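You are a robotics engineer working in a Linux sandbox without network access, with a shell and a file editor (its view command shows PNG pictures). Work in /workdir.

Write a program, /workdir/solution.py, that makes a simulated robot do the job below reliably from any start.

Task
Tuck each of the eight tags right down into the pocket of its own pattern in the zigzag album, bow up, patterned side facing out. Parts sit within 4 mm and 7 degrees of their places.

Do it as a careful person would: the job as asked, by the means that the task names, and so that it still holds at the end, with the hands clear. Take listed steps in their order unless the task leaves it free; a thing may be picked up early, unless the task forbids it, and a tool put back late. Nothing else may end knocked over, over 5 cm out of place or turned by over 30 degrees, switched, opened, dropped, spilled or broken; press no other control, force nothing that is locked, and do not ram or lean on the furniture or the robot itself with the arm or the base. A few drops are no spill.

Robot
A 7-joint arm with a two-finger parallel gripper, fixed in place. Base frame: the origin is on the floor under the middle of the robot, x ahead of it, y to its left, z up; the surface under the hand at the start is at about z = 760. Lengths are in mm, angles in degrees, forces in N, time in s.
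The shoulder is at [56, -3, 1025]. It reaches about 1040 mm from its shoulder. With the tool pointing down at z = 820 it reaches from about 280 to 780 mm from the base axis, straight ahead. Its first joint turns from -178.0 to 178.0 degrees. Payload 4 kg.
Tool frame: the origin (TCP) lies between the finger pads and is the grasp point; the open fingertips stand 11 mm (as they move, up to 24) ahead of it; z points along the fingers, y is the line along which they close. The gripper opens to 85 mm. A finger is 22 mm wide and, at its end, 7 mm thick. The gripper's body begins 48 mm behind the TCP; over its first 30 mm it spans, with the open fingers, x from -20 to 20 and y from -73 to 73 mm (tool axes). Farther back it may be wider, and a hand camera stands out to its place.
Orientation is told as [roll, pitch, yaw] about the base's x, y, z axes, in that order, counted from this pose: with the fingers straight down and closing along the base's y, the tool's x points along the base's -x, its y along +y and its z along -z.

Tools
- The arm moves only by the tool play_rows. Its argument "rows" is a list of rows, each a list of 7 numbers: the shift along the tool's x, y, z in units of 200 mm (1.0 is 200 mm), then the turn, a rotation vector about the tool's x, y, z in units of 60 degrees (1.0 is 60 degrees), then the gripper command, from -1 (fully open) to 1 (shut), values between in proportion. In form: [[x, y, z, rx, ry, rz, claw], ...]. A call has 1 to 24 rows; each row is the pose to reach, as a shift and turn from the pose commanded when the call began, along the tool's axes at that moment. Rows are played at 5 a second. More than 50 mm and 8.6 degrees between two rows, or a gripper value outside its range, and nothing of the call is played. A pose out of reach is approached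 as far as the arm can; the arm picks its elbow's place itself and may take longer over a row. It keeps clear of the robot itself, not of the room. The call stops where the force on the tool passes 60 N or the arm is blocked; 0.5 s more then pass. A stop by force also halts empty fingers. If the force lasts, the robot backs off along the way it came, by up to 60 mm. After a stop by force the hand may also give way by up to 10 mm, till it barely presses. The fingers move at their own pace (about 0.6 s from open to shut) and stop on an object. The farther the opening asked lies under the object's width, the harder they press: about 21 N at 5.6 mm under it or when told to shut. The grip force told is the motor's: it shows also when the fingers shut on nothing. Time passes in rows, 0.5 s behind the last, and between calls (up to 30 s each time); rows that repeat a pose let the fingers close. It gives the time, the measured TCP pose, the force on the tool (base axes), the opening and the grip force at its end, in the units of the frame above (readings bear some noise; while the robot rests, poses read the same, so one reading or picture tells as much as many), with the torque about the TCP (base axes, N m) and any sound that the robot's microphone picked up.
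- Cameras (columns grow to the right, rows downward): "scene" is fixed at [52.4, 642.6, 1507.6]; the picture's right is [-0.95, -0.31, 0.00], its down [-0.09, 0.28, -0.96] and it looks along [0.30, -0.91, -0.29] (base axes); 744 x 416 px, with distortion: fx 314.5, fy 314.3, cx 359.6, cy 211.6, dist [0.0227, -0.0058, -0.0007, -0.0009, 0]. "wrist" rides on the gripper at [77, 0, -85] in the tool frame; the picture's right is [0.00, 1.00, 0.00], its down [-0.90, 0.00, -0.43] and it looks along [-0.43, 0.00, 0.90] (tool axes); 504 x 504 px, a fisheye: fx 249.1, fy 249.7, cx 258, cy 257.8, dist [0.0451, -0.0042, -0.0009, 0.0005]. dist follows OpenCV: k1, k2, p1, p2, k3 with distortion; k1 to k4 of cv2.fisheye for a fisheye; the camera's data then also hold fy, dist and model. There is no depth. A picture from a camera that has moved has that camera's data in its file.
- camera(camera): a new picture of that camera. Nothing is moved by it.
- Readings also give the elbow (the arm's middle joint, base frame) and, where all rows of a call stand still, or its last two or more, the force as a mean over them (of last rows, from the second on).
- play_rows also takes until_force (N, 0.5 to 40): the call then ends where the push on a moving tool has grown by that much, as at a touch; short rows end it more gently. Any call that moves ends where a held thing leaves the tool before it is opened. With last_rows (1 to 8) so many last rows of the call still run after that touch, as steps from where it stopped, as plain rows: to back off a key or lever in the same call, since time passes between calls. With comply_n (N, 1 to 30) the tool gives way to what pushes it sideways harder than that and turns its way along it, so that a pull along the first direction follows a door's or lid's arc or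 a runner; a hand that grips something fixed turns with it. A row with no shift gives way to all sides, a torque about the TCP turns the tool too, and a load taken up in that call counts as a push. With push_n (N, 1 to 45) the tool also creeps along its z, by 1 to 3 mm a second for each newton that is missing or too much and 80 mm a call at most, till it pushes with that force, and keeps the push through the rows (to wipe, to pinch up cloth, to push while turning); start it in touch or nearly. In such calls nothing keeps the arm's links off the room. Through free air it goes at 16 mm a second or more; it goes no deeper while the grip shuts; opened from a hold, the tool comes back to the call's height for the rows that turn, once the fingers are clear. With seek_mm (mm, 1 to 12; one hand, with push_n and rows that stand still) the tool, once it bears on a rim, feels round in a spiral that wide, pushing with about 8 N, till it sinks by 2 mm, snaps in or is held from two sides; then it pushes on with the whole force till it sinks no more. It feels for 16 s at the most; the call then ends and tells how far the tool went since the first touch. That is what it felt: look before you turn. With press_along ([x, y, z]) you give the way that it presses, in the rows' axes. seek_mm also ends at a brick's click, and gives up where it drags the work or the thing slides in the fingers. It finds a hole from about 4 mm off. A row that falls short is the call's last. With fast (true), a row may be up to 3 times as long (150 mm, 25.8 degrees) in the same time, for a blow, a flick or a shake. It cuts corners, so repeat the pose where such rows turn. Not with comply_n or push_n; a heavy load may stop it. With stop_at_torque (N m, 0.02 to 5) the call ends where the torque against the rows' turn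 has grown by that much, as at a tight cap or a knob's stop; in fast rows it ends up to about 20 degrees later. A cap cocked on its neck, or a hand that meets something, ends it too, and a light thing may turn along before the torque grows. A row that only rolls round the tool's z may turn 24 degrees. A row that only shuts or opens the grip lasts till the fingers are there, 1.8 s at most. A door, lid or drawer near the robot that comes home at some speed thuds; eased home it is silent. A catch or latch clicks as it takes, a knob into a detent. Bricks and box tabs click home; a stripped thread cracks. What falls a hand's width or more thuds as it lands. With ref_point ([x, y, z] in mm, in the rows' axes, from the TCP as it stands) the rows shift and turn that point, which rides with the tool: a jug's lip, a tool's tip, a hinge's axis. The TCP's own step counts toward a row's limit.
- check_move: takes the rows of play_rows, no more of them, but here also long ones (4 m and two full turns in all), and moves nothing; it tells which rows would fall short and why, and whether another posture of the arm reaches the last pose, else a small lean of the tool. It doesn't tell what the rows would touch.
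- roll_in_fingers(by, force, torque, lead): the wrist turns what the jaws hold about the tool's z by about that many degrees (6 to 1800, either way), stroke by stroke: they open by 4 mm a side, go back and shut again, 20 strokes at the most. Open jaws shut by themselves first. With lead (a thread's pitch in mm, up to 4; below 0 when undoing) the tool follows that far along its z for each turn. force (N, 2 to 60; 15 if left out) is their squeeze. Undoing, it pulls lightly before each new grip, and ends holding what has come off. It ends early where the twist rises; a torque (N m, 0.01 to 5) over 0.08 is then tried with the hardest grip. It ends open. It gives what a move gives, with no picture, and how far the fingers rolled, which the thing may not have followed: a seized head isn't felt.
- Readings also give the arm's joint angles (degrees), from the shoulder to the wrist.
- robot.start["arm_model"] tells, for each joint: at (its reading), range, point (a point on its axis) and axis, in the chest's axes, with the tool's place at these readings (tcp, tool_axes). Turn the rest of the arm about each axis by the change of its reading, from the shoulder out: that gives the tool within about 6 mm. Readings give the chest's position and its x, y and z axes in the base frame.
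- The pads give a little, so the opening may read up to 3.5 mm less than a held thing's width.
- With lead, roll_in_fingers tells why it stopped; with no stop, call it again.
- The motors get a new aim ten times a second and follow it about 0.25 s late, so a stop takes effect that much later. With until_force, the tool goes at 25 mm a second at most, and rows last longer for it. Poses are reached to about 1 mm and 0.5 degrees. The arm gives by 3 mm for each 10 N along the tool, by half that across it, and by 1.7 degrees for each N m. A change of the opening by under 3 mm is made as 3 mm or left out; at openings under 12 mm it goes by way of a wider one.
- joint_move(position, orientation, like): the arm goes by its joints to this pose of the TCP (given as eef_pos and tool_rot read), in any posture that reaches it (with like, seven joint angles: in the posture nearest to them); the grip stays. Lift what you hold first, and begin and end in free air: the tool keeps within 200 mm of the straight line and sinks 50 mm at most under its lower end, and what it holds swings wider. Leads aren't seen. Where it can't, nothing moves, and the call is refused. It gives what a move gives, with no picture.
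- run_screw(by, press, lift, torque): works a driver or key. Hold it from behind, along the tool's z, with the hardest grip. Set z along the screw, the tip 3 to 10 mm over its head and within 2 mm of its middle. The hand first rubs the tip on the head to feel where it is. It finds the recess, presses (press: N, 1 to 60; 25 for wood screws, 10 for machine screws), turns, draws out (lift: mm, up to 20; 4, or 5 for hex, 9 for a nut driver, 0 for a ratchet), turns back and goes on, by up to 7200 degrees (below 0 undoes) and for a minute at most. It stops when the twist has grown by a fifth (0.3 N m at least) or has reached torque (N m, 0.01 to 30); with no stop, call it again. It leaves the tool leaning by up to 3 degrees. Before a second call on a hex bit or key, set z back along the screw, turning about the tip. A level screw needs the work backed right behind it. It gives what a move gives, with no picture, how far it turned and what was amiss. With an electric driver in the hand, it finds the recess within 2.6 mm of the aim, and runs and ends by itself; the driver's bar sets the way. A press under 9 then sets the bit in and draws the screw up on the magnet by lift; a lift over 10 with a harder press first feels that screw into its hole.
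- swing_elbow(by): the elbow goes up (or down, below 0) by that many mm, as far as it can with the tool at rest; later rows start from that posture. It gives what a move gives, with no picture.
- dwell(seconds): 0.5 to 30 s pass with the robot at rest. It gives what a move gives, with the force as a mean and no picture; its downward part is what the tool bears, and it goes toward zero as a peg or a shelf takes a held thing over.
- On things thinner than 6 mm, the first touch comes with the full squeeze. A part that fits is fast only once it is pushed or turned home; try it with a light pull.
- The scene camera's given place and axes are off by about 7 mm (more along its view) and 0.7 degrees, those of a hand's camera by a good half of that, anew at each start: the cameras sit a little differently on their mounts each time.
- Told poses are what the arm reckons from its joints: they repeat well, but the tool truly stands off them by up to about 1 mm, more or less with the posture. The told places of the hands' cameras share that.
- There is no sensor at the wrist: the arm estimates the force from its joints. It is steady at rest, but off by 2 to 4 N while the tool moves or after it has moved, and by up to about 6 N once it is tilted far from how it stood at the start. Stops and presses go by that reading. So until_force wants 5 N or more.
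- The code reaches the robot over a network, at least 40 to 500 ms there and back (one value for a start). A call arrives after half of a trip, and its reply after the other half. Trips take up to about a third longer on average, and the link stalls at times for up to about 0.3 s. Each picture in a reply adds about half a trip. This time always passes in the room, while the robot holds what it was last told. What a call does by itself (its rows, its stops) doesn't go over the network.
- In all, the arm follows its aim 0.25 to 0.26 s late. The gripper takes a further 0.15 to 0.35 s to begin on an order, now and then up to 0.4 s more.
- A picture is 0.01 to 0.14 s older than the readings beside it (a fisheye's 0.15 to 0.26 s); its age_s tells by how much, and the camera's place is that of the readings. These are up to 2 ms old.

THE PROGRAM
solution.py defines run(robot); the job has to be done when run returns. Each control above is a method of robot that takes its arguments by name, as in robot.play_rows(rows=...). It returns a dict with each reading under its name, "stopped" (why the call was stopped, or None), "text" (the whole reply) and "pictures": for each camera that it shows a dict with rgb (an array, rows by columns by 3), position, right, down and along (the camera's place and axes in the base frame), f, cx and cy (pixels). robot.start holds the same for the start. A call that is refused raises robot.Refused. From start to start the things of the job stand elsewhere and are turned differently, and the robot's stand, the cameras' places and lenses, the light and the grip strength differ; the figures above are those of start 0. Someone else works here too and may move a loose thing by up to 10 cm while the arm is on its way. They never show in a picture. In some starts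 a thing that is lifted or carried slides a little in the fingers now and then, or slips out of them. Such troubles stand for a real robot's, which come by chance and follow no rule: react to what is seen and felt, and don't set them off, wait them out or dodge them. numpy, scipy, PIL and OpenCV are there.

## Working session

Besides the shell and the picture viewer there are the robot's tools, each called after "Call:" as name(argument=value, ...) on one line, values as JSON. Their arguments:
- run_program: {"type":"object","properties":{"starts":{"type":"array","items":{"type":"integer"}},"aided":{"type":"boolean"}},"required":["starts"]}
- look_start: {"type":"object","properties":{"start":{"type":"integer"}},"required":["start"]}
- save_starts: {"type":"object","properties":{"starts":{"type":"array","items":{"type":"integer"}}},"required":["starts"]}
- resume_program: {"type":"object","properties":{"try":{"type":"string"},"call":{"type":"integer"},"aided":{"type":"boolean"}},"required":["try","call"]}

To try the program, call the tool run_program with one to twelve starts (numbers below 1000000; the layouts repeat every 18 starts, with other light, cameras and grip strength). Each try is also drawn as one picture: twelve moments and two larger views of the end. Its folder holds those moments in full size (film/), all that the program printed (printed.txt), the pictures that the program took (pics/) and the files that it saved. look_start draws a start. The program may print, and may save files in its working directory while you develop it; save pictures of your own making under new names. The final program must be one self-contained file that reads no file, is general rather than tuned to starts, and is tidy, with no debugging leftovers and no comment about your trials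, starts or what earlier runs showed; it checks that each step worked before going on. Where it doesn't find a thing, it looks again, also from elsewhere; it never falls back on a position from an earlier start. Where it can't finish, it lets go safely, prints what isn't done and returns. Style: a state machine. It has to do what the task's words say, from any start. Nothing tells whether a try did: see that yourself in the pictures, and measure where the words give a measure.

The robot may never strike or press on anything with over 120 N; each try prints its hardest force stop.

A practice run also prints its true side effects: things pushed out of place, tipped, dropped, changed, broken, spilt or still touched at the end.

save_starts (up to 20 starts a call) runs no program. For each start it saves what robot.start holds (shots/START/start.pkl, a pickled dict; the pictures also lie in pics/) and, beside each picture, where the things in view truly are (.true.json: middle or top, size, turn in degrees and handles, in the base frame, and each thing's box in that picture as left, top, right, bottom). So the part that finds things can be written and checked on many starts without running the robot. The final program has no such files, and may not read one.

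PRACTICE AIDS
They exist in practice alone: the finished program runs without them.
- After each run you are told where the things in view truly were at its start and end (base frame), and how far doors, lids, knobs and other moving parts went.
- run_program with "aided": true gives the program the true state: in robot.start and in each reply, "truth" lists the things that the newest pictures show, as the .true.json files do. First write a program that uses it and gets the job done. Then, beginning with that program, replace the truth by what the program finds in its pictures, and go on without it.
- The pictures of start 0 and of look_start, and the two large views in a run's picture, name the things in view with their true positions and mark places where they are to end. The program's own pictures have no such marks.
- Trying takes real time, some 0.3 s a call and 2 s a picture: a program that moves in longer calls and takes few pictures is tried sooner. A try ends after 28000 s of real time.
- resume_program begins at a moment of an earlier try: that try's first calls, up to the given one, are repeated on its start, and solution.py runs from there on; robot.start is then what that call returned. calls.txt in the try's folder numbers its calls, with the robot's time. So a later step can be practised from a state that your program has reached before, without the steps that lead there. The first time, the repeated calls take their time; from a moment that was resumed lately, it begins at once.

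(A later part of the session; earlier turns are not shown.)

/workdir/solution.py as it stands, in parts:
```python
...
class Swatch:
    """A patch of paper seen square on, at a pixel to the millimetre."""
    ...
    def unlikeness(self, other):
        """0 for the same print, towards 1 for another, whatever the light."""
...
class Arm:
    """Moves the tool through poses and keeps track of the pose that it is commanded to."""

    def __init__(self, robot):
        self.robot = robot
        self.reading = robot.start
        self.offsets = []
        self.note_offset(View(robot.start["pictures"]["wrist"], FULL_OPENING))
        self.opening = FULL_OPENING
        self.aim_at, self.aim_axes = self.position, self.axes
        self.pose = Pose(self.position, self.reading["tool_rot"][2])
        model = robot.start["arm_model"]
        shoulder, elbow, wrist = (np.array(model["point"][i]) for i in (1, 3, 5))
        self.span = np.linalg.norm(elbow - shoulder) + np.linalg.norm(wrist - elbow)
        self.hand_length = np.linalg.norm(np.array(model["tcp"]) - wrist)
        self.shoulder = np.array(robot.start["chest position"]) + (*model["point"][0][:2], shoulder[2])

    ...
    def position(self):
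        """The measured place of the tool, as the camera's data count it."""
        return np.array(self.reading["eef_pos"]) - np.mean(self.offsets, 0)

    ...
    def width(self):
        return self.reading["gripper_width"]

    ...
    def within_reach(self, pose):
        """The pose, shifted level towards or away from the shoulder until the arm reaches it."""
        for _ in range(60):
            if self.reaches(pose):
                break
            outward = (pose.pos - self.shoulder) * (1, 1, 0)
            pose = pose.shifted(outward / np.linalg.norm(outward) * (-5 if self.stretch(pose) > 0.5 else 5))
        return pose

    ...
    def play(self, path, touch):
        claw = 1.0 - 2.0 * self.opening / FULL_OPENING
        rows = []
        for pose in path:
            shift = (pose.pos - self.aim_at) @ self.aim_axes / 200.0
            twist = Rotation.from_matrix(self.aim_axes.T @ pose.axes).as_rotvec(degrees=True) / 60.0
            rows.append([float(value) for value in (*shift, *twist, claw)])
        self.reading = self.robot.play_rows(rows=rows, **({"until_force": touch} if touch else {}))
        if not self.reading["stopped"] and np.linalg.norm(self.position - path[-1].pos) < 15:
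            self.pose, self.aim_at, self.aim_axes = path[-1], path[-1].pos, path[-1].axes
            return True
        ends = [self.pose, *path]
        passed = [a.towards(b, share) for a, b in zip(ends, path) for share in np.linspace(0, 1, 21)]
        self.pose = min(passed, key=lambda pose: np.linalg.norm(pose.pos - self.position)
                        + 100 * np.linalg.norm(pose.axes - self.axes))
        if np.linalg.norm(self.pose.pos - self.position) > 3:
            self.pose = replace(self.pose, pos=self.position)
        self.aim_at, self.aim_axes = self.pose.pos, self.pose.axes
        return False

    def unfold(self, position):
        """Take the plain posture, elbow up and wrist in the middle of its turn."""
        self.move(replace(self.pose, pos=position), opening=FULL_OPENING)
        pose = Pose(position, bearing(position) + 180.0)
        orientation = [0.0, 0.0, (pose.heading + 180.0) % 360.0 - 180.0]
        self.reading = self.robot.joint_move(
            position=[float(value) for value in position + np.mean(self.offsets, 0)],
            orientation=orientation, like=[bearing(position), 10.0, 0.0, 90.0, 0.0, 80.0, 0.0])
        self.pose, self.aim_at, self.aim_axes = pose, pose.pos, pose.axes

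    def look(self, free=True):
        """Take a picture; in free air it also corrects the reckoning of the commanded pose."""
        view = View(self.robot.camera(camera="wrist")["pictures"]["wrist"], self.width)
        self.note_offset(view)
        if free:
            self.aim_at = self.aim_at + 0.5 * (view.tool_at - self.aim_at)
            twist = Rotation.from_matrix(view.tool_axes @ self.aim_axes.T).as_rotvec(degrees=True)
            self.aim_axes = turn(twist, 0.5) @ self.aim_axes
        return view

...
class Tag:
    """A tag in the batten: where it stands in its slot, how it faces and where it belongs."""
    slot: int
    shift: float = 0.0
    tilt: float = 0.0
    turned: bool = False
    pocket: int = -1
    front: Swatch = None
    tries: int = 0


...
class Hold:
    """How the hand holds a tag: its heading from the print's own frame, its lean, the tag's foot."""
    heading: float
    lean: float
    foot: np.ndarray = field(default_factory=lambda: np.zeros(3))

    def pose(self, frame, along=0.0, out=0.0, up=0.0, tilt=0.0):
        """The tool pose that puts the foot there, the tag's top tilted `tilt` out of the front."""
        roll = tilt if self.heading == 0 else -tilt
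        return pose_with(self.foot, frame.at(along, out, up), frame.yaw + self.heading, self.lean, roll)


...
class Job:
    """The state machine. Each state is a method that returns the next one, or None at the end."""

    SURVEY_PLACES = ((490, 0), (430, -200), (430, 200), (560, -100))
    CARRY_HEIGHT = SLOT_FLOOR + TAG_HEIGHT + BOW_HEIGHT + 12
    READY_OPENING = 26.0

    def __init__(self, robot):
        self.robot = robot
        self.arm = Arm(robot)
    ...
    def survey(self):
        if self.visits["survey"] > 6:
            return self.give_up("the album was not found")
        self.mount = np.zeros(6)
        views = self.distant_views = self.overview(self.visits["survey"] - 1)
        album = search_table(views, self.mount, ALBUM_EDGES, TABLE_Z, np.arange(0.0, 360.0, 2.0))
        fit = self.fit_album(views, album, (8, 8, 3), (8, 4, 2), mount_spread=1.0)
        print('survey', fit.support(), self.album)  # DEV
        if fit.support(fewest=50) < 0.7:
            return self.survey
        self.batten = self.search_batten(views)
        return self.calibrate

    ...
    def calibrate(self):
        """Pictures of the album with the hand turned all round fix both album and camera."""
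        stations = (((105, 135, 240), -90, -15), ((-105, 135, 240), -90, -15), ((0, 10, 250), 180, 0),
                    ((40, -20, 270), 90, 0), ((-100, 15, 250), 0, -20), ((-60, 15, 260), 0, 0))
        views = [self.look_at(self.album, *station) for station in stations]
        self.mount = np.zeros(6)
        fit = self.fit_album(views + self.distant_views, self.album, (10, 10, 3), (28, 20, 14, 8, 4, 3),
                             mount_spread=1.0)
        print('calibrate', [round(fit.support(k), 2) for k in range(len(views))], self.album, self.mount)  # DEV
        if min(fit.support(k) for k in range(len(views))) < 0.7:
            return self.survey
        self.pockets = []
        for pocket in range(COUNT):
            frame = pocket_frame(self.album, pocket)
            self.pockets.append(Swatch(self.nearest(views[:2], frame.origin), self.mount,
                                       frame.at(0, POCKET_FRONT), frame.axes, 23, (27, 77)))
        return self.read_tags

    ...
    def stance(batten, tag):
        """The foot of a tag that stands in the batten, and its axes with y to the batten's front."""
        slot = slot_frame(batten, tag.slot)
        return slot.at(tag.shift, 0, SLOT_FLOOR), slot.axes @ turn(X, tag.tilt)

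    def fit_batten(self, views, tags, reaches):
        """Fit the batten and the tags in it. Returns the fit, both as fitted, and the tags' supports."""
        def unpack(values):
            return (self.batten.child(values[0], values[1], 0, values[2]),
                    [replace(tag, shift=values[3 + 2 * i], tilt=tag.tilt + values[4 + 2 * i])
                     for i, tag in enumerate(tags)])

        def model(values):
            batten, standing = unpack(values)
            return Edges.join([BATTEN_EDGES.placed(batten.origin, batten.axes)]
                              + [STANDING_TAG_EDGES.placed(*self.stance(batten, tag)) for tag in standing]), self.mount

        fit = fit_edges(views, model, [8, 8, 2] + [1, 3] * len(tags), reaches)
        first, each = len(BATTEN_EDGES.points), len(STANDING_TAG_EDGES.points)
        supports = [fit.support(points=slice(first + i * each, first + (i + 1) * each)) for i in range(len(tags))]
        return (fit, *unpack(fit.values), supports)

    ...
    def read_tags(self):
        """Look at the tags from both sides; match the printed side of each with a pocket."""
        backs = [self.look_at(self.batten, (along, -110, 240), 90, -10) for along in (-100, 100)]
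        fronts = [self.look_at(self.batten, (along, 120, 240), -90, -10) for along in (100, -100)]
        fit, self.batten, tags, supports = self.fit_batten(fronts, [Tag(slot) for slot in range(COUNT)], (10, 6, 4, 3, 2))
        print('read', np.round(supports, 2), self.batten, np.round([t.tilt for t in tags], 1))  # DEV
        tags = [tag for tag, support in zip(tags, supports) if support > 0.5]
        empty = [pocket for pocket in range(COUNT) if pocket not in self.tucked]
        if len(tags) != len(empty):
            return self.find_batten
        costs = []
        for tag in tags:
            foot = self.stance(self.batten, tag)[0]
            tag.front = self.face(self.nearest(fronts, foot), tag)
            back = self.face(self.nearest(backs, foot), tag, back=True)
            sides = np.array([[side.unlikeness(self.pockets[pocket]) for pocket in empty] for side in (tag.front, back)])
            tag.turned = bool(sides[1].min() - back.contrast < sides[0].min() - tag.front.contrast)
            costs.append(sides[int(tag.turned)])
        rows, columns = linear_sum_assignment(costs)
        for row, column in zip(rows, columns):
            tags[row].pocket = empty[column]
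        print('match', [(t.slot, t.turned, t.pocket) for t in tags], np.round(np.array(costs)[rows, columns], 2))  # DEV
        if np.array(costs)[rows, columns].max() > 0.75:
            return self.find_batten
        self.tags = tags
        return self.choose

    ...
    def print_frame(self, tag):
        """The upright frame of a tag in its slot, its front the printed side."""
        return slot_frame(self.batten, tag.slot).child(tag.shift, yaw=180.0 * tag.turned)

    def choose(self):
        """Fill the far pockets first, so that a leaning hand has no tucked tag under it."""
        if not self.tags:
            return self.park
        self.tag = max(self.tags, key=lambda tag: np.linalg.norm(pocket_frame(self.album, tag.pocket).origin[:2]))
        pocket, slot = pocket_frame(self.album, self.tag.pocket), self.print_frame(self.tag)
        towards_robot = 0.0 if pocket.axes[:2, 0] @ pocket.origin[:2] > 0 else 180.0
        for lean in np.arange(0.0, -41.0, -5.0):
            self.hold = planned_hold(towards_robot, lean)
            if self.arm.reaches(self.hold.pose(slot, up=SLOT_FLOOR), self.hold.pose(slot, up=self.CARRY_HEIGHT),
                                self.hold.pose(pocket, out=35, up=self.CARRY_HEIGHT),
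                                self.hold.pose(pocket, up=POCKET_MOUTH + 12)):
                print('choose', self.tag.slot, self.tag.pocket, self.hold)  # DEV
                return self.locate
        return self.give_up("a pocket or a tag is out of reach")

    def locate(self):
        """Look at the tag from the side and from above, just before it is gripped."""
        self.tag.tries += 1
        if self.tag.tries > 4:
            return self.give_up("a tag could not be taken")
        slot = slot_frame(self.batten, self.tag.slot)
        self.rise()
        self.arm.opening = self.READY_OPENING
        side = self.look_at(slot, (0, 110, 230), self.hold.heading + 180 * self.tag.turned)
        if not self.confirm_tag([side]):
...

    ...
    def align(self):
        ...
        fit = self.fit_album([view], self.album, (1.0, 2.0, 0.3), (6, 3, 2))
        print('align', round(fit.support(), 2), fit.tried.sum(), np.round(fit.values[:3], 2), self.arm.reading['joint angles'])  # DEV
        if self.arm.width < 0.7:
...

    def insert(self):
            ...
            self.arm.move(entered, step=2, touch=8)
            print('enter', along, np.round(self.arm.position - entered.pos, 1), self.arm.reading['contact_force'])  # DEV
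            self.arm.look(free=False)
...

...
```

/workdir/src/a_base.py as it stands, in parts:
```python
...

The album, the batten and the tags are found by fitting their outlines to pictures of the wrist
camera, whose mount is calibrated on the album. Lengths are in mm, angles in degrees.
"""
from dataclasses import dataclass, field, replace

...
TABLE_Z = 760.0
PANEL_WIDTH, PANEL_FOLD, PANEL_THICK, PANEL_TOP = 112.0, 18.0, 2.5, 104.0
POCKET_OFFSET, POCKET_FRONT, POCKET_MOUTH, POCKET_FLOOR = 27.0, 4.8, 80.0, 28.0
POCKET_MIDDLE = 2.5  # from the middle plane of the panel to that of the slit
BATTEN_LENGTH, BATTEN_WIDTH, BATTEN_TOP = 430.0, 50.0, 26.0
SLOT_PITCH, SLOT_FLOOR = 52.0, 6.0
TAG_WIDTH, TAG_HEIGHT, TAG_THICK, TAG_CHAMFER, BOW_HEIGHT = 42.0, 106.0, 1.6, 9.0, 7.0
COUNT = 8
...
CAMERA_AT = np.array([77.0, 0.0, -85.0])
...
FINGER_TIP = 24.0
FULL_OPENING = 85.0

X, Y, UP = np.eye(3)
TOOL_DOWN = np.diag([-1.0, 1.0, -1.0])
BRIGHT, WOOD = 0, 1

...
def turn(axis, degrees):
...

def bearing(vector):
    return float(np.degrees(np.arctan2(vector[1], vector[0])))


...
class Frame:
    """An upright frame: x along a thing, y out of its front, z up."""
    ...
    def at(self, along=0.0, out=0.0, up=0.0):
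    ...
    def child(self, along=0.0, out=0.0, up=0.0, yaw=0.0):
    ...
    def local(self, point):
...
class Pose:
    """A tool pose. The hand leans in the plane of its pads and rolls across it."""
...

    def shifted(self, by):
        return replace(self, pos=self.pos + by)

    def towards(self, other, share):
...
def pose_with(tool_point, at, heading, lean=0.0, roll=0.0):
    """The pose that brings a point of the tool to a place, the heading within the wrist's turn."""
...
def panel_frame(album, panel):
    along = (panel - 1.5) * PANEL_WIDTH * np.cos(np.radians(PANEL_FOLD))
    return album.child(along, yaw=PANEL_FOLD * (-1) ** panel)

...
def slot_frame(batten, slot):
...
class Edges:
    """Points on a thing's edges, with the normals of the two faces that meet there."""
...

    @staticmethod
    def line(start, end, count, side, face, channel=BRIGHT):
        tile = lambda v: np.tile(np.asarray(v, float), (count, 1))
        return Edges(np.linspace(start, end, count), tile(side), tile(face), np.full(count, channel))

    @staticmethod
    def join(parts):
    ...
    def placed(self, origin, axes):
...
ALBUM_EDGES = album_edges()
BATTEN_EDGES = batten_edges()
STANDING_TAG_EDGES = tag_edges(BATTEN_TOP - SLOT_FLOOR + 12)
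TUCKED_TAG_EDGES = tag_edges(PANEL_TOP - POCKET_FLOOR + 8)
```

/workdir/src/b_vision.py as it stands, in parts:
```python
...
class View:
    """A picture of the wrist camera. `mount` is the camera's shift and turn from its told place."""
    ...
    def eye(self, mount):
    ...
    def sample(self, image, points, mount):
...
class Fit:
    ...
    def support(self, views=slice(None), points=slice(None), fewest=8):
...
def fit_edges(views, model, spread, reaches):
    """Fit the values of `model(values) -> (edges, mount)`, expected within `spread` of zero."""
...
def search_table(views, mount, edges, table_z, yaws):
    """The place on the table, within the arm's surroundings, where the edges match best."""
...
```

View /workdir/v/a.png

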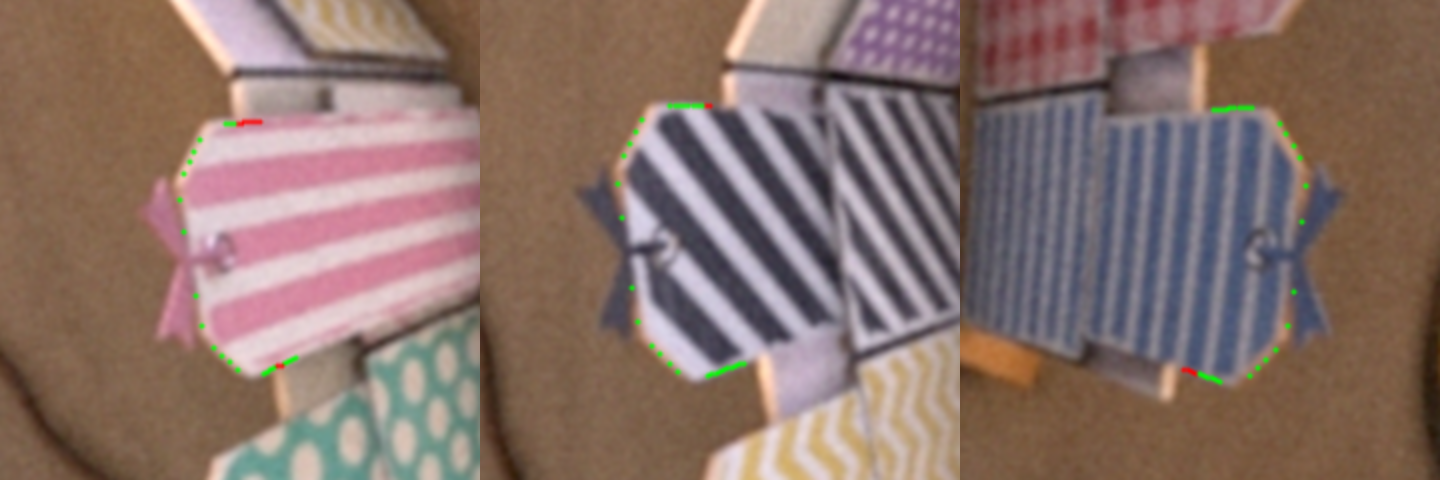

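```bash
cd /workdir; cp -r src src_v1; python3 - <<'E'
s=open('src/a_base.py').read()
s=s.replace('''POCKET_OFFSET, POCKET_FRONT''','''PANEL_PITCH = PANEL_WIDTH * np.cos(np.radians(PANEL_FOLD))
BASE_LENGTH, BASE_WIDTH, BASE_TOP, BASE_OUT = 440.0, 85.0, 20.0, 3.5
POCKET_OFFSET, POCKET_FRONT''',1)
s=s.replace('''    along = (panel - 1.5) * PANEL_WIDTH * np.cos(np.radians(PANEL_FOLD))
    return album.child(along, yaw=PANEL_FOLD * (-1) ** panel)''','''    return album.child((panel - 1.5) * PANEL_PITCH, yaw=PANEL_FOLD * (-1) ** panel)''')
s=s.replace('''    def shifted(self, by):''','''    @staticmethod
    def of(pos, axes, near_heading):
        heading, roll, lean = Rotation.from_matrix(axes @ TOOL_DOWN).as_euler("ZXY", degrees=True)
        return Pose(pos, near_heading + (heading - near_heading + 180.0) % 360.0 - 180.0, lean, -roll)

    def shifted(self, by):''')
s=s.replace('''def bearing(vector):''','''def angle_between(axes, other):
    return float(np.degrees(Rotation.from_matrix(axes.T @ other).magnitude()))


def bearing(vector):''')
open('src/a_base.py','w').write(s)
E
cat > src/b3_held.py <<'E'


def held_top(view, mount, hold):
    """How far down along the tag its top corner is seen between the pads; None if it isn't seen."""
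    along, down = hold.tag_axes
    corner = hold.foot - TAG_HEIGHT * down + (TAG_WIDTH / 2 - TAG_CHAMFER) * along
    slides, sideways = np.arange(28.0, -12.0, -0.25), np.arange(-2.5, 2.51, 0.25)
    points = corner + slides[None, :, None] * down + sideways[:, None, None] * Y
    colour = gaussian_filter1d(view.sample(view.rgb, view.tool_at + points @ view.tool_axes.T, mount),
                               1.5, axis=0)
    pale = (colour / KRAFT).min(2) / np.median(view.rgb[60:280, 80:420, 1])
    ridge = np.log(pale[4:-4] + 0.15) - 0.5 * np.log((pale[:-8] + 0.15) * (pale[8:] + 0.15))
    step = -gaussian_filter1d(pale[ridge[:, :90].mean(1).argmax() + 4], 2.5, order=1, mode="nearest")
    best = step[8:-8].argmax() + 8
    return slides[best] if step[best] > 0.03 else None
E
sed -i 's/^BRIGHT, WOOD = 0, 1/BRIGHT, WOOD = 0, 1\nKRAFT = np.array([1.0, 0.88, 0.78])  # the colour of a tag'"'"'s cut edge/' src/a_base.py
cat > src/c_arm.py <<'E'


# ---------------------------------------------------------------- moving

class Arm:
    """Moves the tool through poses and keeps track of the pose that it is commanded to."""

    def __init__(self, robot):
        self.robot = robot
        self.reading = robot.start
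        self.offsets = []
        self.note_offset(View(robot.start["pictures"]["wrist"], FULL_OPENING))
        self.opening = FULL_OPENING
        self.aim(Pose.of(self.position, self.axes, 0.0))
        model = robot.start["arm_model"]
        shoulder, elbow, wrist = (np.array(model["point"][i]) for i in (1, 3, 5))
        self.upper_arm, self.forearm = np.linalg.norm(elbow - shoulder), np.linalg.norm(wrist - elbow)
        self.hand_length = np.linalg.norm(np.array(model["tcp"]) - wrist)
        self.shoulder = np.array(robot.start["chest position"]) + (*model["point"][0][:2], shoulder[2])

    def note_offset(self, view):
        self.offsets.append(np.array(self.reading["eef_pos"]) - view.tool_at)

    def aim(self, pose):
        self.pose, self.aim_at, self.aim_axes = pose, pose.pos, pose.axes

    @property
    def position(self):
        """The measured place of the tool, as the camera's data count it."""
        return np.array(self.reading["eef_pos"]) - np.mean(self.offsets, 0)

    @property
    def axes(self):
        return Rotation.from_euler("xyz", self.reading["tool_rot"], degrees=True).as_matrix() @ TOOL_DOWN

    @property
    def width(self):
        return self.reading["gripper_width"]

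    @property
    def holds_tag(self):
        return self.opening == 0.0 and 0.5 * TAG_THICK < self.width < 1.6 * TAG_THICK

    def strain(self, pose):
        """How far the arm is stretched (1 when straight) and its wrist bent, with the elbow up."""
        reach = pose.pos - pose.axes[:, 2] * self.hand_length - self.shoulder
        distance, level = np.linalg.norm(reach), np.linalg.norm(reach[:2])
        cosine = (self.forearm ** 2 + distance ** 2 - self.upper_arm ** 2) / (2 * self.forearm * distance)
        slope = np.arctan2(reach[2], level) - np.arccos(np.clip(cosine, -1, 1))
        forearm = np.cos(slope) * reach * (1, 1, 0) / level + np.sin(slope) * UP
        return distance / (self.upper_arm + self.forearm), np.degrees(np.arccos(forearm @ pose.axes[:, 2]))

    def reaches(self, *poses):
        return all(0.38 < stretch < 0.98 and bend < 110 for stretch, bend in map(self.strain, poses))

    def within_reach(self, pose):
        """The pose, shifted level towards or away from the shoulder until the arm reaches it."""
        for _ in range(60):
            if self.reaches(pose):
                break
            outward = (pose.pos - self.shoulder) * (1, 1, 0)
            outward /= np.linalg.norm(outward)
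            pose = pose.shifted(outward * (-5 if self.strain(pose)[0] > 0.5 else 5))
        return pose

    def detour(self, goal):
        """The poses by which a leaning hand stands up for a long turn."""
        leans = (self.pose.lean, self.pose.roll, goal.lean, goal.roll)
        if abs(goal.heading - self.pose.heading) < 45 or np.abs(leans).max() < 12:
            return []
        return [self.within_reach(replace(pose, lean=0.0, roll=0.0)) for pose in (self.pose, goal)]

    def travel(self, goal):
        return self.move(*self.detour(goal), goal)

    def move(self, *goals, step=45.0, opening=None, rest=1, touch=None):
        """Go straight through the goals, `step` mm to a row. Returns whether the tool got there."""
        if opening is not None:
            self.opening = opening
        path, last = [], self.pose
        for goal, pace in zip(goals, np.broadcast_to(step, len(goals))):
            angle = np.linalg.norm([goal.heading - last.heading, goal.lean - last.lean, goal.roll - last.roll])
            count = int(np.ceil(max(np.linalg.norm(goal.pos - last.pos) / pace, angle / min(pace / 3 + 1, 15), 1)))
            path += [last.towards(goal, (i + 1) / count) for i in range(count)]
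            last = goal
        path += [last] * rest
        options = {"until_force": touch} if touch else {"fast": True} if np.max(step) > 20 else {}
        return all(self.play(path[first:first + 24], options) for first in range(0, len(path), 24))

    def play(self, path, options):
        claw = 1.0 - 2.0 * self.opening / FULL_OPENING
        rows = []
        for pose in path:
            shift = (pose.pos - self.aim_at) @ self.aim_axes / 200.0
            twist = Rotation.from_matrix(self.aim_axes.T @ pose.axes).as_rotvec(degrees=True) / 60.0
            rows.append([float(value) for value in (*shift, *twist, claw)])
        self.reading = self.robot.play_rows(rows=rows, **options)
        miss = lambda pose: np.linalg.norm(pose.pos - self.position) + 3 * angle_between(pose.axes, self.axes)
        if not self.reading["stopped"] and miss(path[-1]) < 18:
            self.aim(path[-1])
            return True
        passed = [a.towards(b, share) for a, b in zip([self.pose, *path], path) for share in np.linspace(0, 1, 11)]
        nearest = min(passed, key=miss)
        self.aim(nearest if miss(nearest) < 6 else Pose.of(self.position, self.axes, nearest.heading))
        return False

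    def unfold(self, position):
        """Take the plain posture, elbow up and wrist in the middle of its turn."""
        self.move(replace(self.pose, pos=position), opening=FULL_OPENING)
        pose = Pose(position, bearing(position) + 180.0)
        self.reading = self.robot.joint_move(
            position=[float(value) for value in position + np.mean(self.offsets, 0)],
            orientation=[0.0, 0.0, (pose.heading + 180.0) % 360.0 - 180.0],
            like=[bearing(position), 10.0, 0.0, 90.0, 0.0, 80.0, 0.0])
        self.aim(pose)

    def look(self, free=True):
        """Take a picture; in free air it also corrects the reckoning of the commanded pose."""
        view = View(self.robot.camera(camera="wrist")["pictures"]["wrist"], self.width)
        self.note_offset(view)
        if free:
            self.aim_at = self.aim_at + 0.5 * (view.tool_at - self.aim_at)
            twist = Rotation.from_matrix(view.tool_axes @ self.aim_axes.T).as_rotvec(degrees=True)
            self.aim_axes = turn(twist, 0.5) @ self.aim_axes
        return view

    def look_from(self, eye, heading, lean=0.0):
        self.travel(self.within_reach(pose_with(CAMERA_AT, eye, heading, lean)))
        return self.look()
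E
cat > src/d_job.py <<'E'


# ---------------------------------------------------------------- the job

@dataclass
class Tag:
    """A tag in the batten: where it stands in its slot, how it faces and where it belongs."""
    slot: int
    shift: float = 0.0
    tilt: float = 0.0
    turned: bool = False
    pocket: int = -1
    front: Swatch = None


@dataclass(frozen=True)
class Hold:
    """How the hand holds a tag: its heading from the print's own frame, its lean, the tag's foot."""
    heading: float
    lean: float
    foot: np.ndarray

    @staticmethod
    def planned(heading, lean):
        depth = GRIP_DEPTH - 0.2 * abs(lean)
        hold = Hold(heading, lean, UP * (FINGER_TIP - depth / 2))
        return hold.slid(TAG_HEIGHT - depth / 2)

    @property
    def tag_axes(self):
        """Across the tag and down the tag, in the tool frame."""
        return turn(Y, -self.lean) @ X, turn(Y, -self.lean) @ UP

    def slid(self, down, across=0.0):
        return replace(self, foot=self.foot + across * self.tag_axes[0] + down * self.tag_axes[1])

    def pose(self, frame, along=0.0, out=0.0, up=0.0, tilt=0.0):
        """The tool pose that puts the foot there, the tag's top tilted `tilt` out of the front."""
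        roll = tilt if self.heading == 0 else -tilt
        return pose_with(self.foot, frame.at(along, out, up), frame.yaw + self.heading, self.lean, roll)


class Job:
    """The state machine. Each state is a method that returns the next one, or None at the end."""

    SURVEY_PLACES = ((520, -60), (430, -200), (430, 200), (560, 60))
    CARRY_HEIGHT = POCKET_FLOOR + TAG_HEIGHT + BOW_HEIGHT + 7
    READY_OPENING = 26.0
    MOST_TRIES = 4

    def __init__(self, robot):
        self.robot = robot
        self.arm = Arm(robot)
        self.mount = np.zeros(6)
        self.album = self.batten = None
        self.distant_views = []
        self.prints = []
        self.tags = []
        self.tucked = set()
        self.dropped = set()
        self.tag = self.hold = self.top_seen = None
        self.tries = Counter()

    def run(self):
        state = self.begin
        while state:
            self.robot.tag = state.__name__  # DEV
            state = state()

    def tried_out(self, what, most):
        self.tries[what] += 1
        return self.tries[what] > most

    @property
    def pocket(self):
        return pocket_frame(self.album, self.tag.pocket)

    def rise(self, height=200.0):
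        if self.arm.holds_tag:
            height = self.CARRY_HEIGHT + self.hold.foot[2]
        lacking = TABLE_Z + height - self.arm.pose.pos[2]
        if lacking > 0:
            self.arm.move(self.arm.within_reach(self.arm.pose.shifted(UP * lacking)))

    def look_at(self, frame, eye, heading, lean=0.0):
        return self.arm.look_from(frame.at(*eye), frame.yaw + heading, lean)

    def nearest(self, views, point):
        return min(views, key=lambda view: np.linalg.norm(view.eye(self.mount) - point))

    # -- finding the album

    def begin(self):
        self.arm.unfold(np.array([420.0, 0.0, TABLE_Z + 320]))
        return self.survey

    def overview(self, number):
        x, y = self.SURVEY_PLACES[number % len(self.SURVEY_PLACES)]
        self.rise()
        return [self.arm.look_from(np.array([x + 40, y - 20, TABLE_Z + 400]), 225.0),
                self.arm.look_from(np.array([x - 40, y + 20, TABLE_Z + 380]), 315.0, -10.0)]

    def survey(self):
        """Find the zigzag. It matches itself when shifted by panels, so all four have to be seen."""
        if self.tried_out("survey", 8):
            return self.give_up("the album was not found")
        views = self.overview(self.tries["survey"] - 1)
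        guess = search_table(views, self.mount, ALBUM_EDGES, TABLE_Z, np.arange(0.0, 360.0, 1.0))
        if guess.local(self.arm.shoulder)[1] < 0:
            guess = guess.child(PANEL_PITCH * np.sign(guess.local(self.arm.shoulder)[0]), yaw=180.0)
        views.append(self.look_at(guess, (0, 100, 380), -90, -15))
        fits = [self.fit_album(views, guess.child(k * PANEL_PITCH, yaw=180.0 * (k % 2)), (8, 8, 3), (10, 6, 4),
                               calibrating=not self.prints) for k in range(-3, 4)]
        weakest = [min(fit.support(points=panel) for panel in np.split(np.arange(fit.met.shape[1]), 4))
                   for fit, _, _ in fits]
        print('survey', np.round(weakest, 2), guess)  # DEV
        if max(weakest) < 0.6:
            return self.survey
        _, self.album, _ = fits[int(np.argmax(weakest))]
        self.distant_views = views
        return self.calibrate if not self.prints else self.carry if self.arm.holds_tag else self.find_batten

    def fit_album(self, views, album, spread, reaches, calibrating=False):
        """Fit the album, and with `calibrating` the camera's mount. Returns the fit and both."""
        def unpack(values):
            return album.child(values[0], values[1], values[3], values[2]), self.mount + values[4:]

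        def model(values):
            frame, mount = unpack(values)
            return ALBUM_EDGES.placed(frame.origin, frame.axes), mount

        freedom = np.array([0.2, 5, 5, 5, 0.6, 0.6, 0.6]) * (1.0 if calibrating else 1e-3)
        fit = fit_edges(views, model, [*spread, *freedom], reaches)
        return (fit, *unpack(fit.values))

    def calibrate(self):
        """Pictures of the album with the hand turned all round fix both album and camera."""
        stations = (((105, 135, 240), -90, -15), ((-105, 135, 240), -90, -15), ((0, 10, 250), 180, 0),
                    ((40, -20, 270), 90, 0), ((-100, 15, 250), 0, -20), ((-60, 15, 260), 0, 0))
        views = [self.look_at(self.album, *station) for station in stations]
        fit, album, mount = self.fit_album(views + self.distant_views, self.album, (10, 10, 3),
                                           (28, 20, 14, 8, 4, 3), calibrating=True)
        print('calibrate', np.round([fit.support(k) for k in range(len(views))], 2), album, mount)  # DEV
        if min(fit.support(k) for k in range(len(views))) < 0.7:
            return self.survey
        self.album, self.mount = album, mount
        for frame in (pocket_frame(album, pocket) for pocket in range(COUNT)):
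            self.prints.append(Swatch(self.nearest(views[:2], frame.origin), mount,
                                      frame.at(0, POCKET_FRONT), frame.axes, 23, (27, 77)))
        self.batten = self.search_batten(self.distant_views)
        return self.read_tags

    # -- finding the tags

    def search_batten(self, views):
        """The batten's frame, its front turned the way of the album's front."""
        here = Frame(np.zeros(3), 0.0)
        slots = [tag.slot for tag in self.tags] if self.tucked else range(COUNT)
        edges = Edges.join([BATTEN_EDGES] + [STANDING_TAG_EDGES.placed(*self.stance(here, Tag(slot)))
                                             for slot in slots])
        return search_table(views, self.mount, edges, self.album.origin[2],
                            self.album.yaw + np.arange(-90.0, 90.0, 1.5))

    def find_batten(self):
        if self.tried_out("batten", 8):
            return self.give_up("the batten with the tags was not found")
        views = self.overview(self.tries["batten"] - 1) + [self.look_at(self.album, (0, 130, 380), -90, -5)]
        self.batten = self.search_batten(views)
        return self.read_tags

    @staticmethod
    def stance(batten, tag):
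        """The foot of a tag that stands in the batten, and its axes with y to the batten's front."""
        slot = slot_frame(batten, tag.slot)
        return slot.at(tag.shift, 0, SLOT_FLOOR), slot.axes @ turn(X, tag.tilt)

    def fit_batten(self, views, tags, reaches):
        """Fit the batten and the tags in it. Returns the fit, both as fitted, and the tags' supports."""
        def unpack(values):
            return (self.batten.child(values[0], values[1], 0, values[2]),
                    [replace(tag, shift=values[3 + 2 * i], tilt=tag.tilt + values[4 + 2 * i])
                     for i, tag in enumerate(tags)])

        def model(values):
            batten, standing = unpack(values)
            return Edges.join([BATTEN_EDGES.placed(batten.origin, batten.axes)]
                              + [STANDING_TAG_EDGES.placed(*self.stance(batten, tag)) for tag in standing]), self.mount

        fit = fit_edges(views, model, [8, 8, 2] + [1, 3] * len(tags), reaches)
        first, each = len(BATTEN_EDGES.points), len(STANDING_TAG_EDGES.points)
        supports = [fit.support(points=slice(first + i * each, first + (i + 1) * each)) for i in range(len(tags))]
        return (fit, *unpack(fit.values), supports)

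    def face(self, view, tag, back=False):
        foot, axes = self.stance(self.batten, tag)
        return Swatch(view, self.mount, foot, axes @ turn(UP, 180 * back), 17, (36, 90))

    def read_tags(self):
        """Look at the tags from both sides; match the printed side of each with a pocket."""
        self.rise()
        backs = [self.look_at(self.batten, (along, -100, 250), 90, -10) for along in (-100, 100)]
        fronts = [self.look_at(self.batten, (along, 120, 250), -90, -10) for along in (100, -100)]
        fit, self.batten, tags, supports = self.fit_batten(fronts, [Tag(slot) for slot in range(COUNT)], (10, 6, 4, 3, 2))
        print('read', np.round(supports, 2), self.batten, np.round([t.tilt for t in tags], 1))  # DEV
        tags = [tag for tag, support in zip(tags, supports) if support > 0.4]
        empty = [pocket for pocket in range(COUNT) if pocket not in self.tucked]
        costs = np.zeros((len(tags), len(empty)))
        for row, tag in enumerate(tags):
            foot = self.stance(self.batten, tag)[0]
            tag.front = self.face(self.nearest(fronts, foot), tag)
            back = self.face(self.nearest(backs, foot), tag, back=True)
            sides = np.array([[side.unlikeness(self.prints[pocket]) for pocket in empty] for side in (tag.front, back)])
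            tag.turned = bool(sides[1].min() - back.contrast < sides[0].min() - tag.front.contrast)
            costs[row] = sides[int(tag.turned)]
        matched = [replace(tags[row], pocket=empty[column])
                   for row, column in zip(*linear_sum_assignment(costs)) if costs[row, column] < 0.75]
        print('match', [(t.slot, t.turned, t.pocket) for t in matched], np.round(costs.min(1), 2) if len(tags) else '')  # DEV
        missing = set(empty) - {tag.pocket for tag in matched}
        if missing - self.dropped and not self.tried_out(("read", len(self.tucked)), 3):
            return self.find_batten
        self.tags, self.dropped = matched, missing
        return self.choose

    # -- taking a tag

    def print_frame(self, tag):
        """The upright frame of a tag in its slot, its front the printed side."""
        return slot_frame(self.batten, tag.slot).child(tag.shift, yaw=180.0 * tag.turned)

    def holds_for(self, pocket):
        """The holds in which the arm reaches a pocket, the most upright first."""
        frame = pocket_frame(self.album, pocket)
        camera_to_robot = 0.0 if frame.axes[:2, 0] @ frame.origin[:2] > 0 else 180.0
        holds = [Hold.planned(camera_to_robot, lean) for lean in np.arange(0.0, -36.0, -2.5)]
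        return [hold for hold in holds if self.arm.reaches(hold.pose(frame, up=PANEL_TOP))]

    def choose(self):
        """Fill the far pockets first, so that a leaning hand has no tucked tag under it."""
        left = [tag for tag in self.tags if self.tries[tag.pocket] < self.MOST_TRIES]
        if not left:
            return self.find_dropped if self.dropped else self.inspect
        self.tag = max(left, key=lambda tag: pocket_frame(self.album, tag.pocket).origin[:2] @ self.album.axes[:2, 0]
                       * np.sign(self.album.origin[:2] @ self.album.axes[:2, 0]))
        self.tries[self.tag.pocket] += 1
        slot = self.print_frame(self.tag)
        for self.hold in self.holds_for(self.tag.pocket):
            if self.arm.reaches(self.hold.pose(slot, up=SLOT_FLOOR), self.hold.pose(slot, up=self.CARRY_HEIGHT)):
                print('choose', self.tag.slot, self.tag.pocket, self.hold)  # DEV
                return self.locate
        return self.choose

    def locate(self):
        """Look at the tag from the side and from above, just before it is gripped."""
        self.rise()
        self.arm.opening = self.READY_OPENING
        side = self.look_at(slot_frame(self.batten, self.tag.slot), (0, 110, 255),
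                            self.hold.heading + 180 * self.tag.turned)
        if not self.confirm_tag([side]):
            return self.read_tags
        self.arm.move(self.hold.pose(self.print_frame(self.tag), up=SLOT_FLOOR + 45))
        return self.grip if self.confirm_tag([side, self.arm.look()]) else self.read_tags

    def confirm_tag(self, views):
        near = [tag for tag in self.tags if abs(tag.slot - self.tag.slot) <= 1]
        fit, batten, fitted, supports = self.fit_batten(views, near, (6, 4, 3, 2))
        index = [tag.slot for tag in near].index(self.tag.slot)
        on_batten = [fit.support(k, slice(0, len(BATTEN_EDGES.points))) for k in range(len(views))]
        print('confirm', np.round(supports, 2), np.round(on_batten, 2), np.round(fit.values, 1))  # DEV
        if supports[index] < 0.4 or min(on_batten) < 0.3:
            return False
        self.batten, self.tag.shift, self.tag.tilt = batten, fitted[index].shift, fitted[index].tilt
        face = self.face(views[0], self.tag)
        print('face', round(face.contrast, 3), round(face.unlikeness(self.prints[self.tag.pocket]), 2))  # DEV
        return True

    def grip(self):
        grip = self.hold.pose(self.print_frame(self.tag), up=SLOT_FLOOR)
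        if self.arm.move(grip, step=8, touch=10):
            self.arm.move(grip, opening=0.0, rest=4)
        if self.arm.holds_tag:
            self.top_seen = held_top(self.arm.look(free=False), self.mount, self.hold)
            if self.top_seen is not None:
                return self.lift
        self.let_go(self.READY_OPENING)
        return self.choose

    def let_go(self, opening=16.0):
        self.arm.move(self.arm.pose, opening=opening, rest=3)
        self.arm.move(self.arm.pose.shifted(UP * 45), step=15)

    def follow_slide(self, view):
        """Correct the hold by what the tag has slid in the fingers. Returns that distance."""
        top = held_top(view, self.mount, self.hold)
        slide = 0.0 if top is None or abs(top - self.top_seen) < 0.8 else top - self.top_seen
        print('slide', top, self.top_seen)  # DEV
        self.hold = self.hold.slid(slide)
        return slide

    def lift(self):
        self.arm.move(self.hold.pose(self.print_frame(self.tag), up=self.CARRY_HEIGHT), step=28)
        if not self.arm.holds_tag:
            return self.miss_tag
        view = self.arm.look()
        self.follow_slide(view)
        fit = self.fit_album([view], self.album, (2, 2, 0.4), (6, 4))[0]
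        print('album from lift', round(fit.support(), 2), fit.tried.sum(), fit.values[:3])  # DEV
        return self.carry

    # -- tucking it in

    def against_panel(self, along, up, press):
        """The pose that presses the tag's foot on the panel, which guides it into the slit."""
        return self.hold.pose(self.pocket, along, (PANEL_THICK + TAG_THICK) / 2 - press, up, tilt=3.0)

    def carry(self):
        over = self.arm.within_reach(self.hold.pose(self.pocket, out=45, up=self.CARRY_HEIGHT))
        way = [*self.arm.detour(over), over, self.against_panel(0, PANEL_TOP - 6, -12)]
        arrived = self.arm.move(*way, self.against_panel(0, PANEL_TOP - 7, 1.0), step=[45] * len(way) + [5])
        if not self.arm.holds_tag:
            return self.miss_tag
        if not arrived:
            print('not arrived', self.arm.reading['stopped'], self.arm.reading['joint angles'])  # DEV
            return self.set_back
        return self.align

    def align(self):
        view = self.arm.look(free=False)
        self.follow_slide(view)
        fit, album, _ = self.fit_album([view], self.album, (1.0, 2.0, 0.3), (6, 3, 2))
        print('align', round(fit.support(), 2), fit.tried.sum(), np.round(fit.values[:3], 2), self.arm.reading['joint angles'], self.arm.reading['contact_force'])  # DEV
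        if fit.support(fewest=5) < 0.4:
            self.arm.move(self.against_panel(0, PANEL_TOP, -15))
            return self.survey
        self.album = album
        return self.insert

    def foot_height(self):
        return self.pocket.local(self.arm.position + self.arm.axes @ self.hold.foot)[2]

    def insert(self):
        for along in (0.0, 2.5, -2.5, 5.0, -5.0):
            upright = self.hold.pose(self.pocket, along, POCKET_MIDDLE, POCKET_MOUTH - 15)
            self.arm.move(self.against_panel(along, POCKET_MOUTH + 10, 2.0), self.against_panel(along, POCKET_MOUTH - 7, 2.0),
                          upright, upright.shifted(UP * (POCKET_FLOOR + 8 - POCKET_MOUTH + 15)), step=5, touch=9, rest=0)
            print('enter', along, round(self.foot_height(), 1), self.arm.reading['contact_force'], self.arm.reading['stopped'])  # DEV
            if not self.arm.holds_tag:
                return self.miss_tag
            if self.foot_height() < POCKET_MOUTH - 10:
                return self.seat
            self.arm.move(self.against_panel(along, PANEL_TOP - 7, 0.0), step=8)
            self.follow_slide(self.arm.look())
        return self.set_back

    def seat(self):
        """Push down until the tag bears, and check that it is the pocket's floor that it bears on."""
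        for _ in range(3):
            self.arm.move(self.arm.pose.shifted(UP * (POCKET_FLOOR - 7 - self.foot_height())), step=3, touch=8)
            if not self.arm.holds_tag:
                return self.miss_tag
            self.follow_slide(self.arm.look(free=False))
            gap = self.foot_height() - POCKET_FLOOR
            print('seat', round(gap, 1), self.arm.reading['contact_force'], self.arm.reading['stopped'])  # DEV
            if gap < 2.5:
                break
        self.arm.move(self.arm.pose.shifted(UP * (self.arm.position[2] - self.arm.pose.pos[2] + 0.5)), step=5)
        if abs(gap) < 2.5:
            return self.release
        self.arm.move(self.arm.pose.shifted(UP * (PANEL_TOP - self.foot_height())), step=15)
        if not self.arm.holds_tag:
            return self.miss_tag
        return self.set_back if self.tried_out(("seat", self.tag.pocket), 2) else self.carry

    def is_tucked(self, view, pocket):
        frame = pocket_frame(self.album, pocket)

        def model(values):
            foot = frame.at(values[0], POCKET_MIDDLE, POCKET_FLOOR + values[1])
            return TUCKED_TAG_EDGES.placed(foot, frame.axes @ turn(Y, values[2])), self.mount

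        fit = fit_edges([view], model, (2, 6, 2), (14, 8, 4, 3))
        print('tucked', pocket, np.round(fit.values, 1), round(fit.support(), 2))  # DEV
        return fit.support() > 0.6 and -4.5 < fit.values[1] < 7 and abs(fit.values[2]) < 6

    def check_pocket(self, pocket):
        self.rise()
        view = self.look_at(pocket_frame(self.album, pocket), (0, 110, 265), self.hold.heading)
        (self.tucked.add if self.is_tucked(view, pocket) else self.tucked.discard)(pocket)
        (self.dropped.discard if pocket in self.tucked else self.dropped.add)(pocket)
        self.tags = [tag for tag in self.tags if tag.pocket != pocket]
        return pocket in self.tucked

    def release(self):
        self.let_go()
        return self.choose if self.check_pocket(self.tag.pocket) else self.read_tags

    def miss_tag(self):
        """The tag has left the fingers: it may have fallen into its pocket, a slot or elsewhere."""
        print('LOST', self.arm.reading.get('heard'))  # DEV
        return self.release

    def set_back(self):
        """Stand the held tag in its slot again."""
        slot = self.print_frame(self.tag)
        self.rise()
        self.arm.travel(self.hold.pose(slot, up=self.CARRY_HEIGHT))
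        for out in (0.0, 0.8, -0.8, 1.6, -1.6):
            self.arm.move(self.hold.pose(slot, out=out, up=BATTEN_TOP + 6), step=25)
            if self.arm.move(self.hold.pose(slot, out=out, up=SLOT_FLOOR + 1), step=3, touch=8) or not self.arm.holds_tag:
                break
        self.let_go()
        self.dropped.add(self.tag.pocket)
        return self.read_tags

    def find_dropped(self):
        self.rise()  # DEV
        self.arm.opening = 0.0  # DEV
        for along in (130, 0, -130):  # DEV
            self.look_at(self.album, (along, 70, 300), -90, 0)  # DEV
            self.look_at(self.album, (along, 190, 270), -90, -10)  # DEV
        return self.inspect

    # -- ending

    def give_up(self, why):
        print("Stopped:", why)
        return self.inspect

    def inspect(self):
        self.rise()
        if len(self.tucked) < COUNT:
            print(f"Not done: {COUNT - len(self.tucked)} of the {COUNT} pockets have no tag.")
        return None


def run(robot):
    Job(robot).run()
E
sed -i 's/^from dataclasses import dataclass, field, replace/from collections import Counter\nfrom dataclasses import dataclass, replace/; s/^FULL_OPENING = 85.0/FULL_OPENING = 85.0\nGRIP_DEPTH = 24.0  # how far the fingertips come down over the top of a tag/' src/a_base.py
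cat > src/z_dev.py <<'E'

# DEV
import pickle as _pickle
DROPS = @DROPS@
class _Logged:
    def __init__(self, robot):
        self._r = robot; self.start = robot.start; self.Refused = robot.Refused
        self.log = [('start', {}, robot.start, '')]; self.tag = ''; self.carries = 0
        self.rng = np.random.default_rng(int(abs(sum(robot.start['eef_pos'])) * 10 + robot.start['pictures']['wrist']['rgb'].sum()) % 100000)
        self.when = set(self.rng.choice(8, DROPS, replace=False))
    def __getattr__(self, name):
        f = getattr(self._r, name)
        def call(**kw):
            if name == 'play_rows' and self.tag == 'carry':
                self.carries += 1
                if self.carries - 1 in self.when:
                    rows = kw['rows']; k = int(self.rng.integers(0, max(len(rows) - 5, 1)))
                    kw = dict(kw, rows=[r[:6] + [0.7 if k <= i else 1.0] for i, r in enumerate(rows[:k + 5])] + [rows[:k + 5][-1][:6] + [1.0]] * 0)
                    print('FORCED DROP', k, len(rows))
            r = f(**kw); self.log.append((name, kw, r, self.tag)); return r
        return call
_run = run
def run(robot):
    r = _Logged(robot)
    import contextlib
    np.set_printoptions(precision=2, suppress=True, linewidth=200, legacy='1.25')
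    try:
        with open('dev.txt', 'w') as f, contextlib.redirect_stdout(f):
            _run(r)
    finally:
        _pickle.dump(r.log, open('log.pkl', 'wb'))
E
cat > mk.sh <<'E'
#!/bin/bash
# mk.sh N: dev build with N forced drops; "final" strips the dev lines
cd /workdir
if [ "$1" = final ]; then cat src/a_*.py src/b_vision.py src/b[2-9]_*.py src/c_*.py src/d*_*.py | grep -v '# DEV$' > solution.py
else cat src/a_*.py src/b_vision.py src/b[2-9]_*.py src/c_*.py src/d*_*.py src/z_dev.py | sed "s/@DROPS@/${1:-0}/" > solution.py; fi
python3 -c "import solution"
E
./mk.sh 0
```

```text
(no output)
```

Call:
run_program(starts=[4,10], aided=true)

```text
start 4: the program ran to its end; ended at 533 s after 352 calls; force stops 0; side effects: none; picture: runs/010_start4/film.png
truly, at the start (base frame, mm): teal pocket tag middle [661.0, -75.0, 822.0], turned -137.0 degrees; pink pocket tag middle [582.0, -142.0, 822.0], turned -137.0 degrees; yellow pocket tag middle [734.0, 0.0, 822.0], turned -137.0 degrees; black pocket tag middle [506.0, -213.0, 822.0], turned 43.0 degrees; purple pocket tag middle [699.0, -39.0, 822.0], turned -137.0 degrees; green pocket tag middle [468.0, -249.0, 822.0], turned -137.0 degrees; red pocket tag middle [548.0, -181.0, 822.0], turned -137.0 degrees; blue pocket tag middle [624.0, -110.0, 822.0], turned 43.0 degrees
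truly, at the end (base frame, mm): teal pocket tag middle [847.0, -87.0, 844.0], turned -153.0 degrees; pink pocket tag middle [800.0, -112.0, 844.0], turned -153.0 degrees; yellow pocket tag middle [760.0, -150.0, 844.0], turned -117.0 degrees; black pocket tag middle [506.0, -214.0, 822.0], turned 43.0 degrees; purple pocket tag middle [697.0, -238.0, 844.0], turned -154.0 degrees; green pocket tag middle [650.0, -261.0, 844.0], turned -153.0 degrees; red pocket tag middle [609.0, -301.0, 844.0], turned -117.0 degrees; blue pocket tag middle [584.0, -351.0, 844.0], turned -117.0 degrees; album cover middle [566.0, -568.0, 822.0], turned to 139.3 degrees (shut 0.0, open 194.0); slotted batten middle [604.0, -127.0, 773.0], turned -137.0 degrees; pocket album middle [709.0, -212.0, 812.0], turned -135.0 degrees; metal table lamp middle [802.0, -470.0, 1081.0], turned -135.0 degrees; lamp button middle [756.0, -482.0, 789.0], slid to -0.0 (shut 0.0, open 4.0); dotted tag middle [525.0, -712.0, 840.0], turned -135.0 degrees; scrapbook album middle [519.0, -747.0, 822.0], turned -135.0 degrees; pink page middle [506.0, -733.0, 820.0], turned to 10.6 degrees (shut 0.0, open 186.0)
truly, parts that move: album cover turns from 0 (shut) to 194 (open) degrees: 139.3 at the start, 139.3 to 139.3 on the way, 139.3 at the end; lamp shade turns from 0 (shut) to 360 (open) degrees: 0 at the start, 0 to 0 on the way, 0 at the end; lamp button slides from 0 (shut) to 4 (open) mm: -0 at the start, -0 to -0 on the way, -0 at the end; pink page turns from 0 (shut) to 186 (open) degrees: 10.6 at the start, 10.6 to 10.6 on the way, 10.6 at the end

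start 10: the program ran to its end; ended at 294 s after 198 calls; force stops 0; side effects: none; picture: runs/010_start10/film.png
truly, at the start (base frame, mm): teal pocket tag middle [606.0, -60.0, 822.0], turned -140.0 degrees; pink pocket tag middle [523.0, -123.0, 822.0], turned -140.0 degrees; yellow pocket tag middle [683.0, 10.0, 822.0], turned -140.0 degrees; black pocket tag middle [443.0, -189.0, 822.0], turned 40.0 degrees; purple pocket tag middle [646.0, -27.0, 822.0], turned -140.0 degrees; green pocket tag middle [403.0, -222.0, 822.0], turned -140.0 degrees; red pocket tag middle [486.0, -160.0, 822.0], turned -140.0 degrees; blue pocket tag middle [566.0, -94.0, 822.0], turned 40.0 degrees; slotted batten middle [545.0, -108.0, 773.0], turned -140.0 degrees
truly, at the end (base frame, mm): teal pocket tag middle [774.0, -87.0, 844.0], turned -153.0 degrees; pink pocket tag middle [726.0, -112.0, 844.0], turned -153.0 degrees; yellow pocket tag middle [687.0, -152.0, 844.0], turned -117.0 degrees; black pocket tag middle [662.0, -200.0, 844.0], turned -117.0 degrees; purple pocket tag middle [625.0, -237.0, 844.0], turned -153.0 degrees; green pocket tag middle [577.0, -262.0, 844.0], turned -153.0 degrees; red pocket tag middle [537.0, -301.0, 844.0], turned -117.0 degrees; blue pocket tag middle [511.0, -350.0, 844.0], turned -117.0 degrees; album cover middle [496.0, -568.0, 822.0], turned to 139.3 degrees (shut 0.0, open 194.0); pocket album middle [636.0, -211.0, 812.0], turned -135.0 degrees; slotted batten middle [545.0, -108.0, 773.0], turned -140.0 degrees; metal table lamp middle [732.0, -470.0, 1081.0], turned -135.0 degrees; lamp button middle [686.0, -482.0, 789.0], slid to -0.0 (shut 0.0, open 4.0); scrapbook album middle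 [448.0, -747.0, 822.0], turned -135.0 degrees; pink page middle [435.0, -734.0, 820.0], turned to 10.6 degrees (shut 0.0, open 186.0); teal page middle [437.0, -746.0, 823.0], turned to 6.8 degrees (shut 0.0, open 182.0)
truly, parts that move: lamp shade turns from 0 (shut) to 360 (open) degrees: 0 at the start, 0 to 0 on the way, 0 at the end; lamp button slides from 0 (shut) to 4 (open) mm: -0 at the start, -0 to -0 on the way, -0 at the end; album cover turns from 0 (shut) to 194 (open) degrees: 139.3 at the start, 139.3 to 139.3 on the way, 139.3 at the end; pink page turns from 0 (shut) to 186 (open) degrees: 10.6 at the start, 10.6 to 10.6 on the way, 10.6 at the end; teal page turns from 0 (shut) to 182 (open) degrees: 6.8 at the start, 6.8 to 6.8 on the way, 6.8 at the end
```

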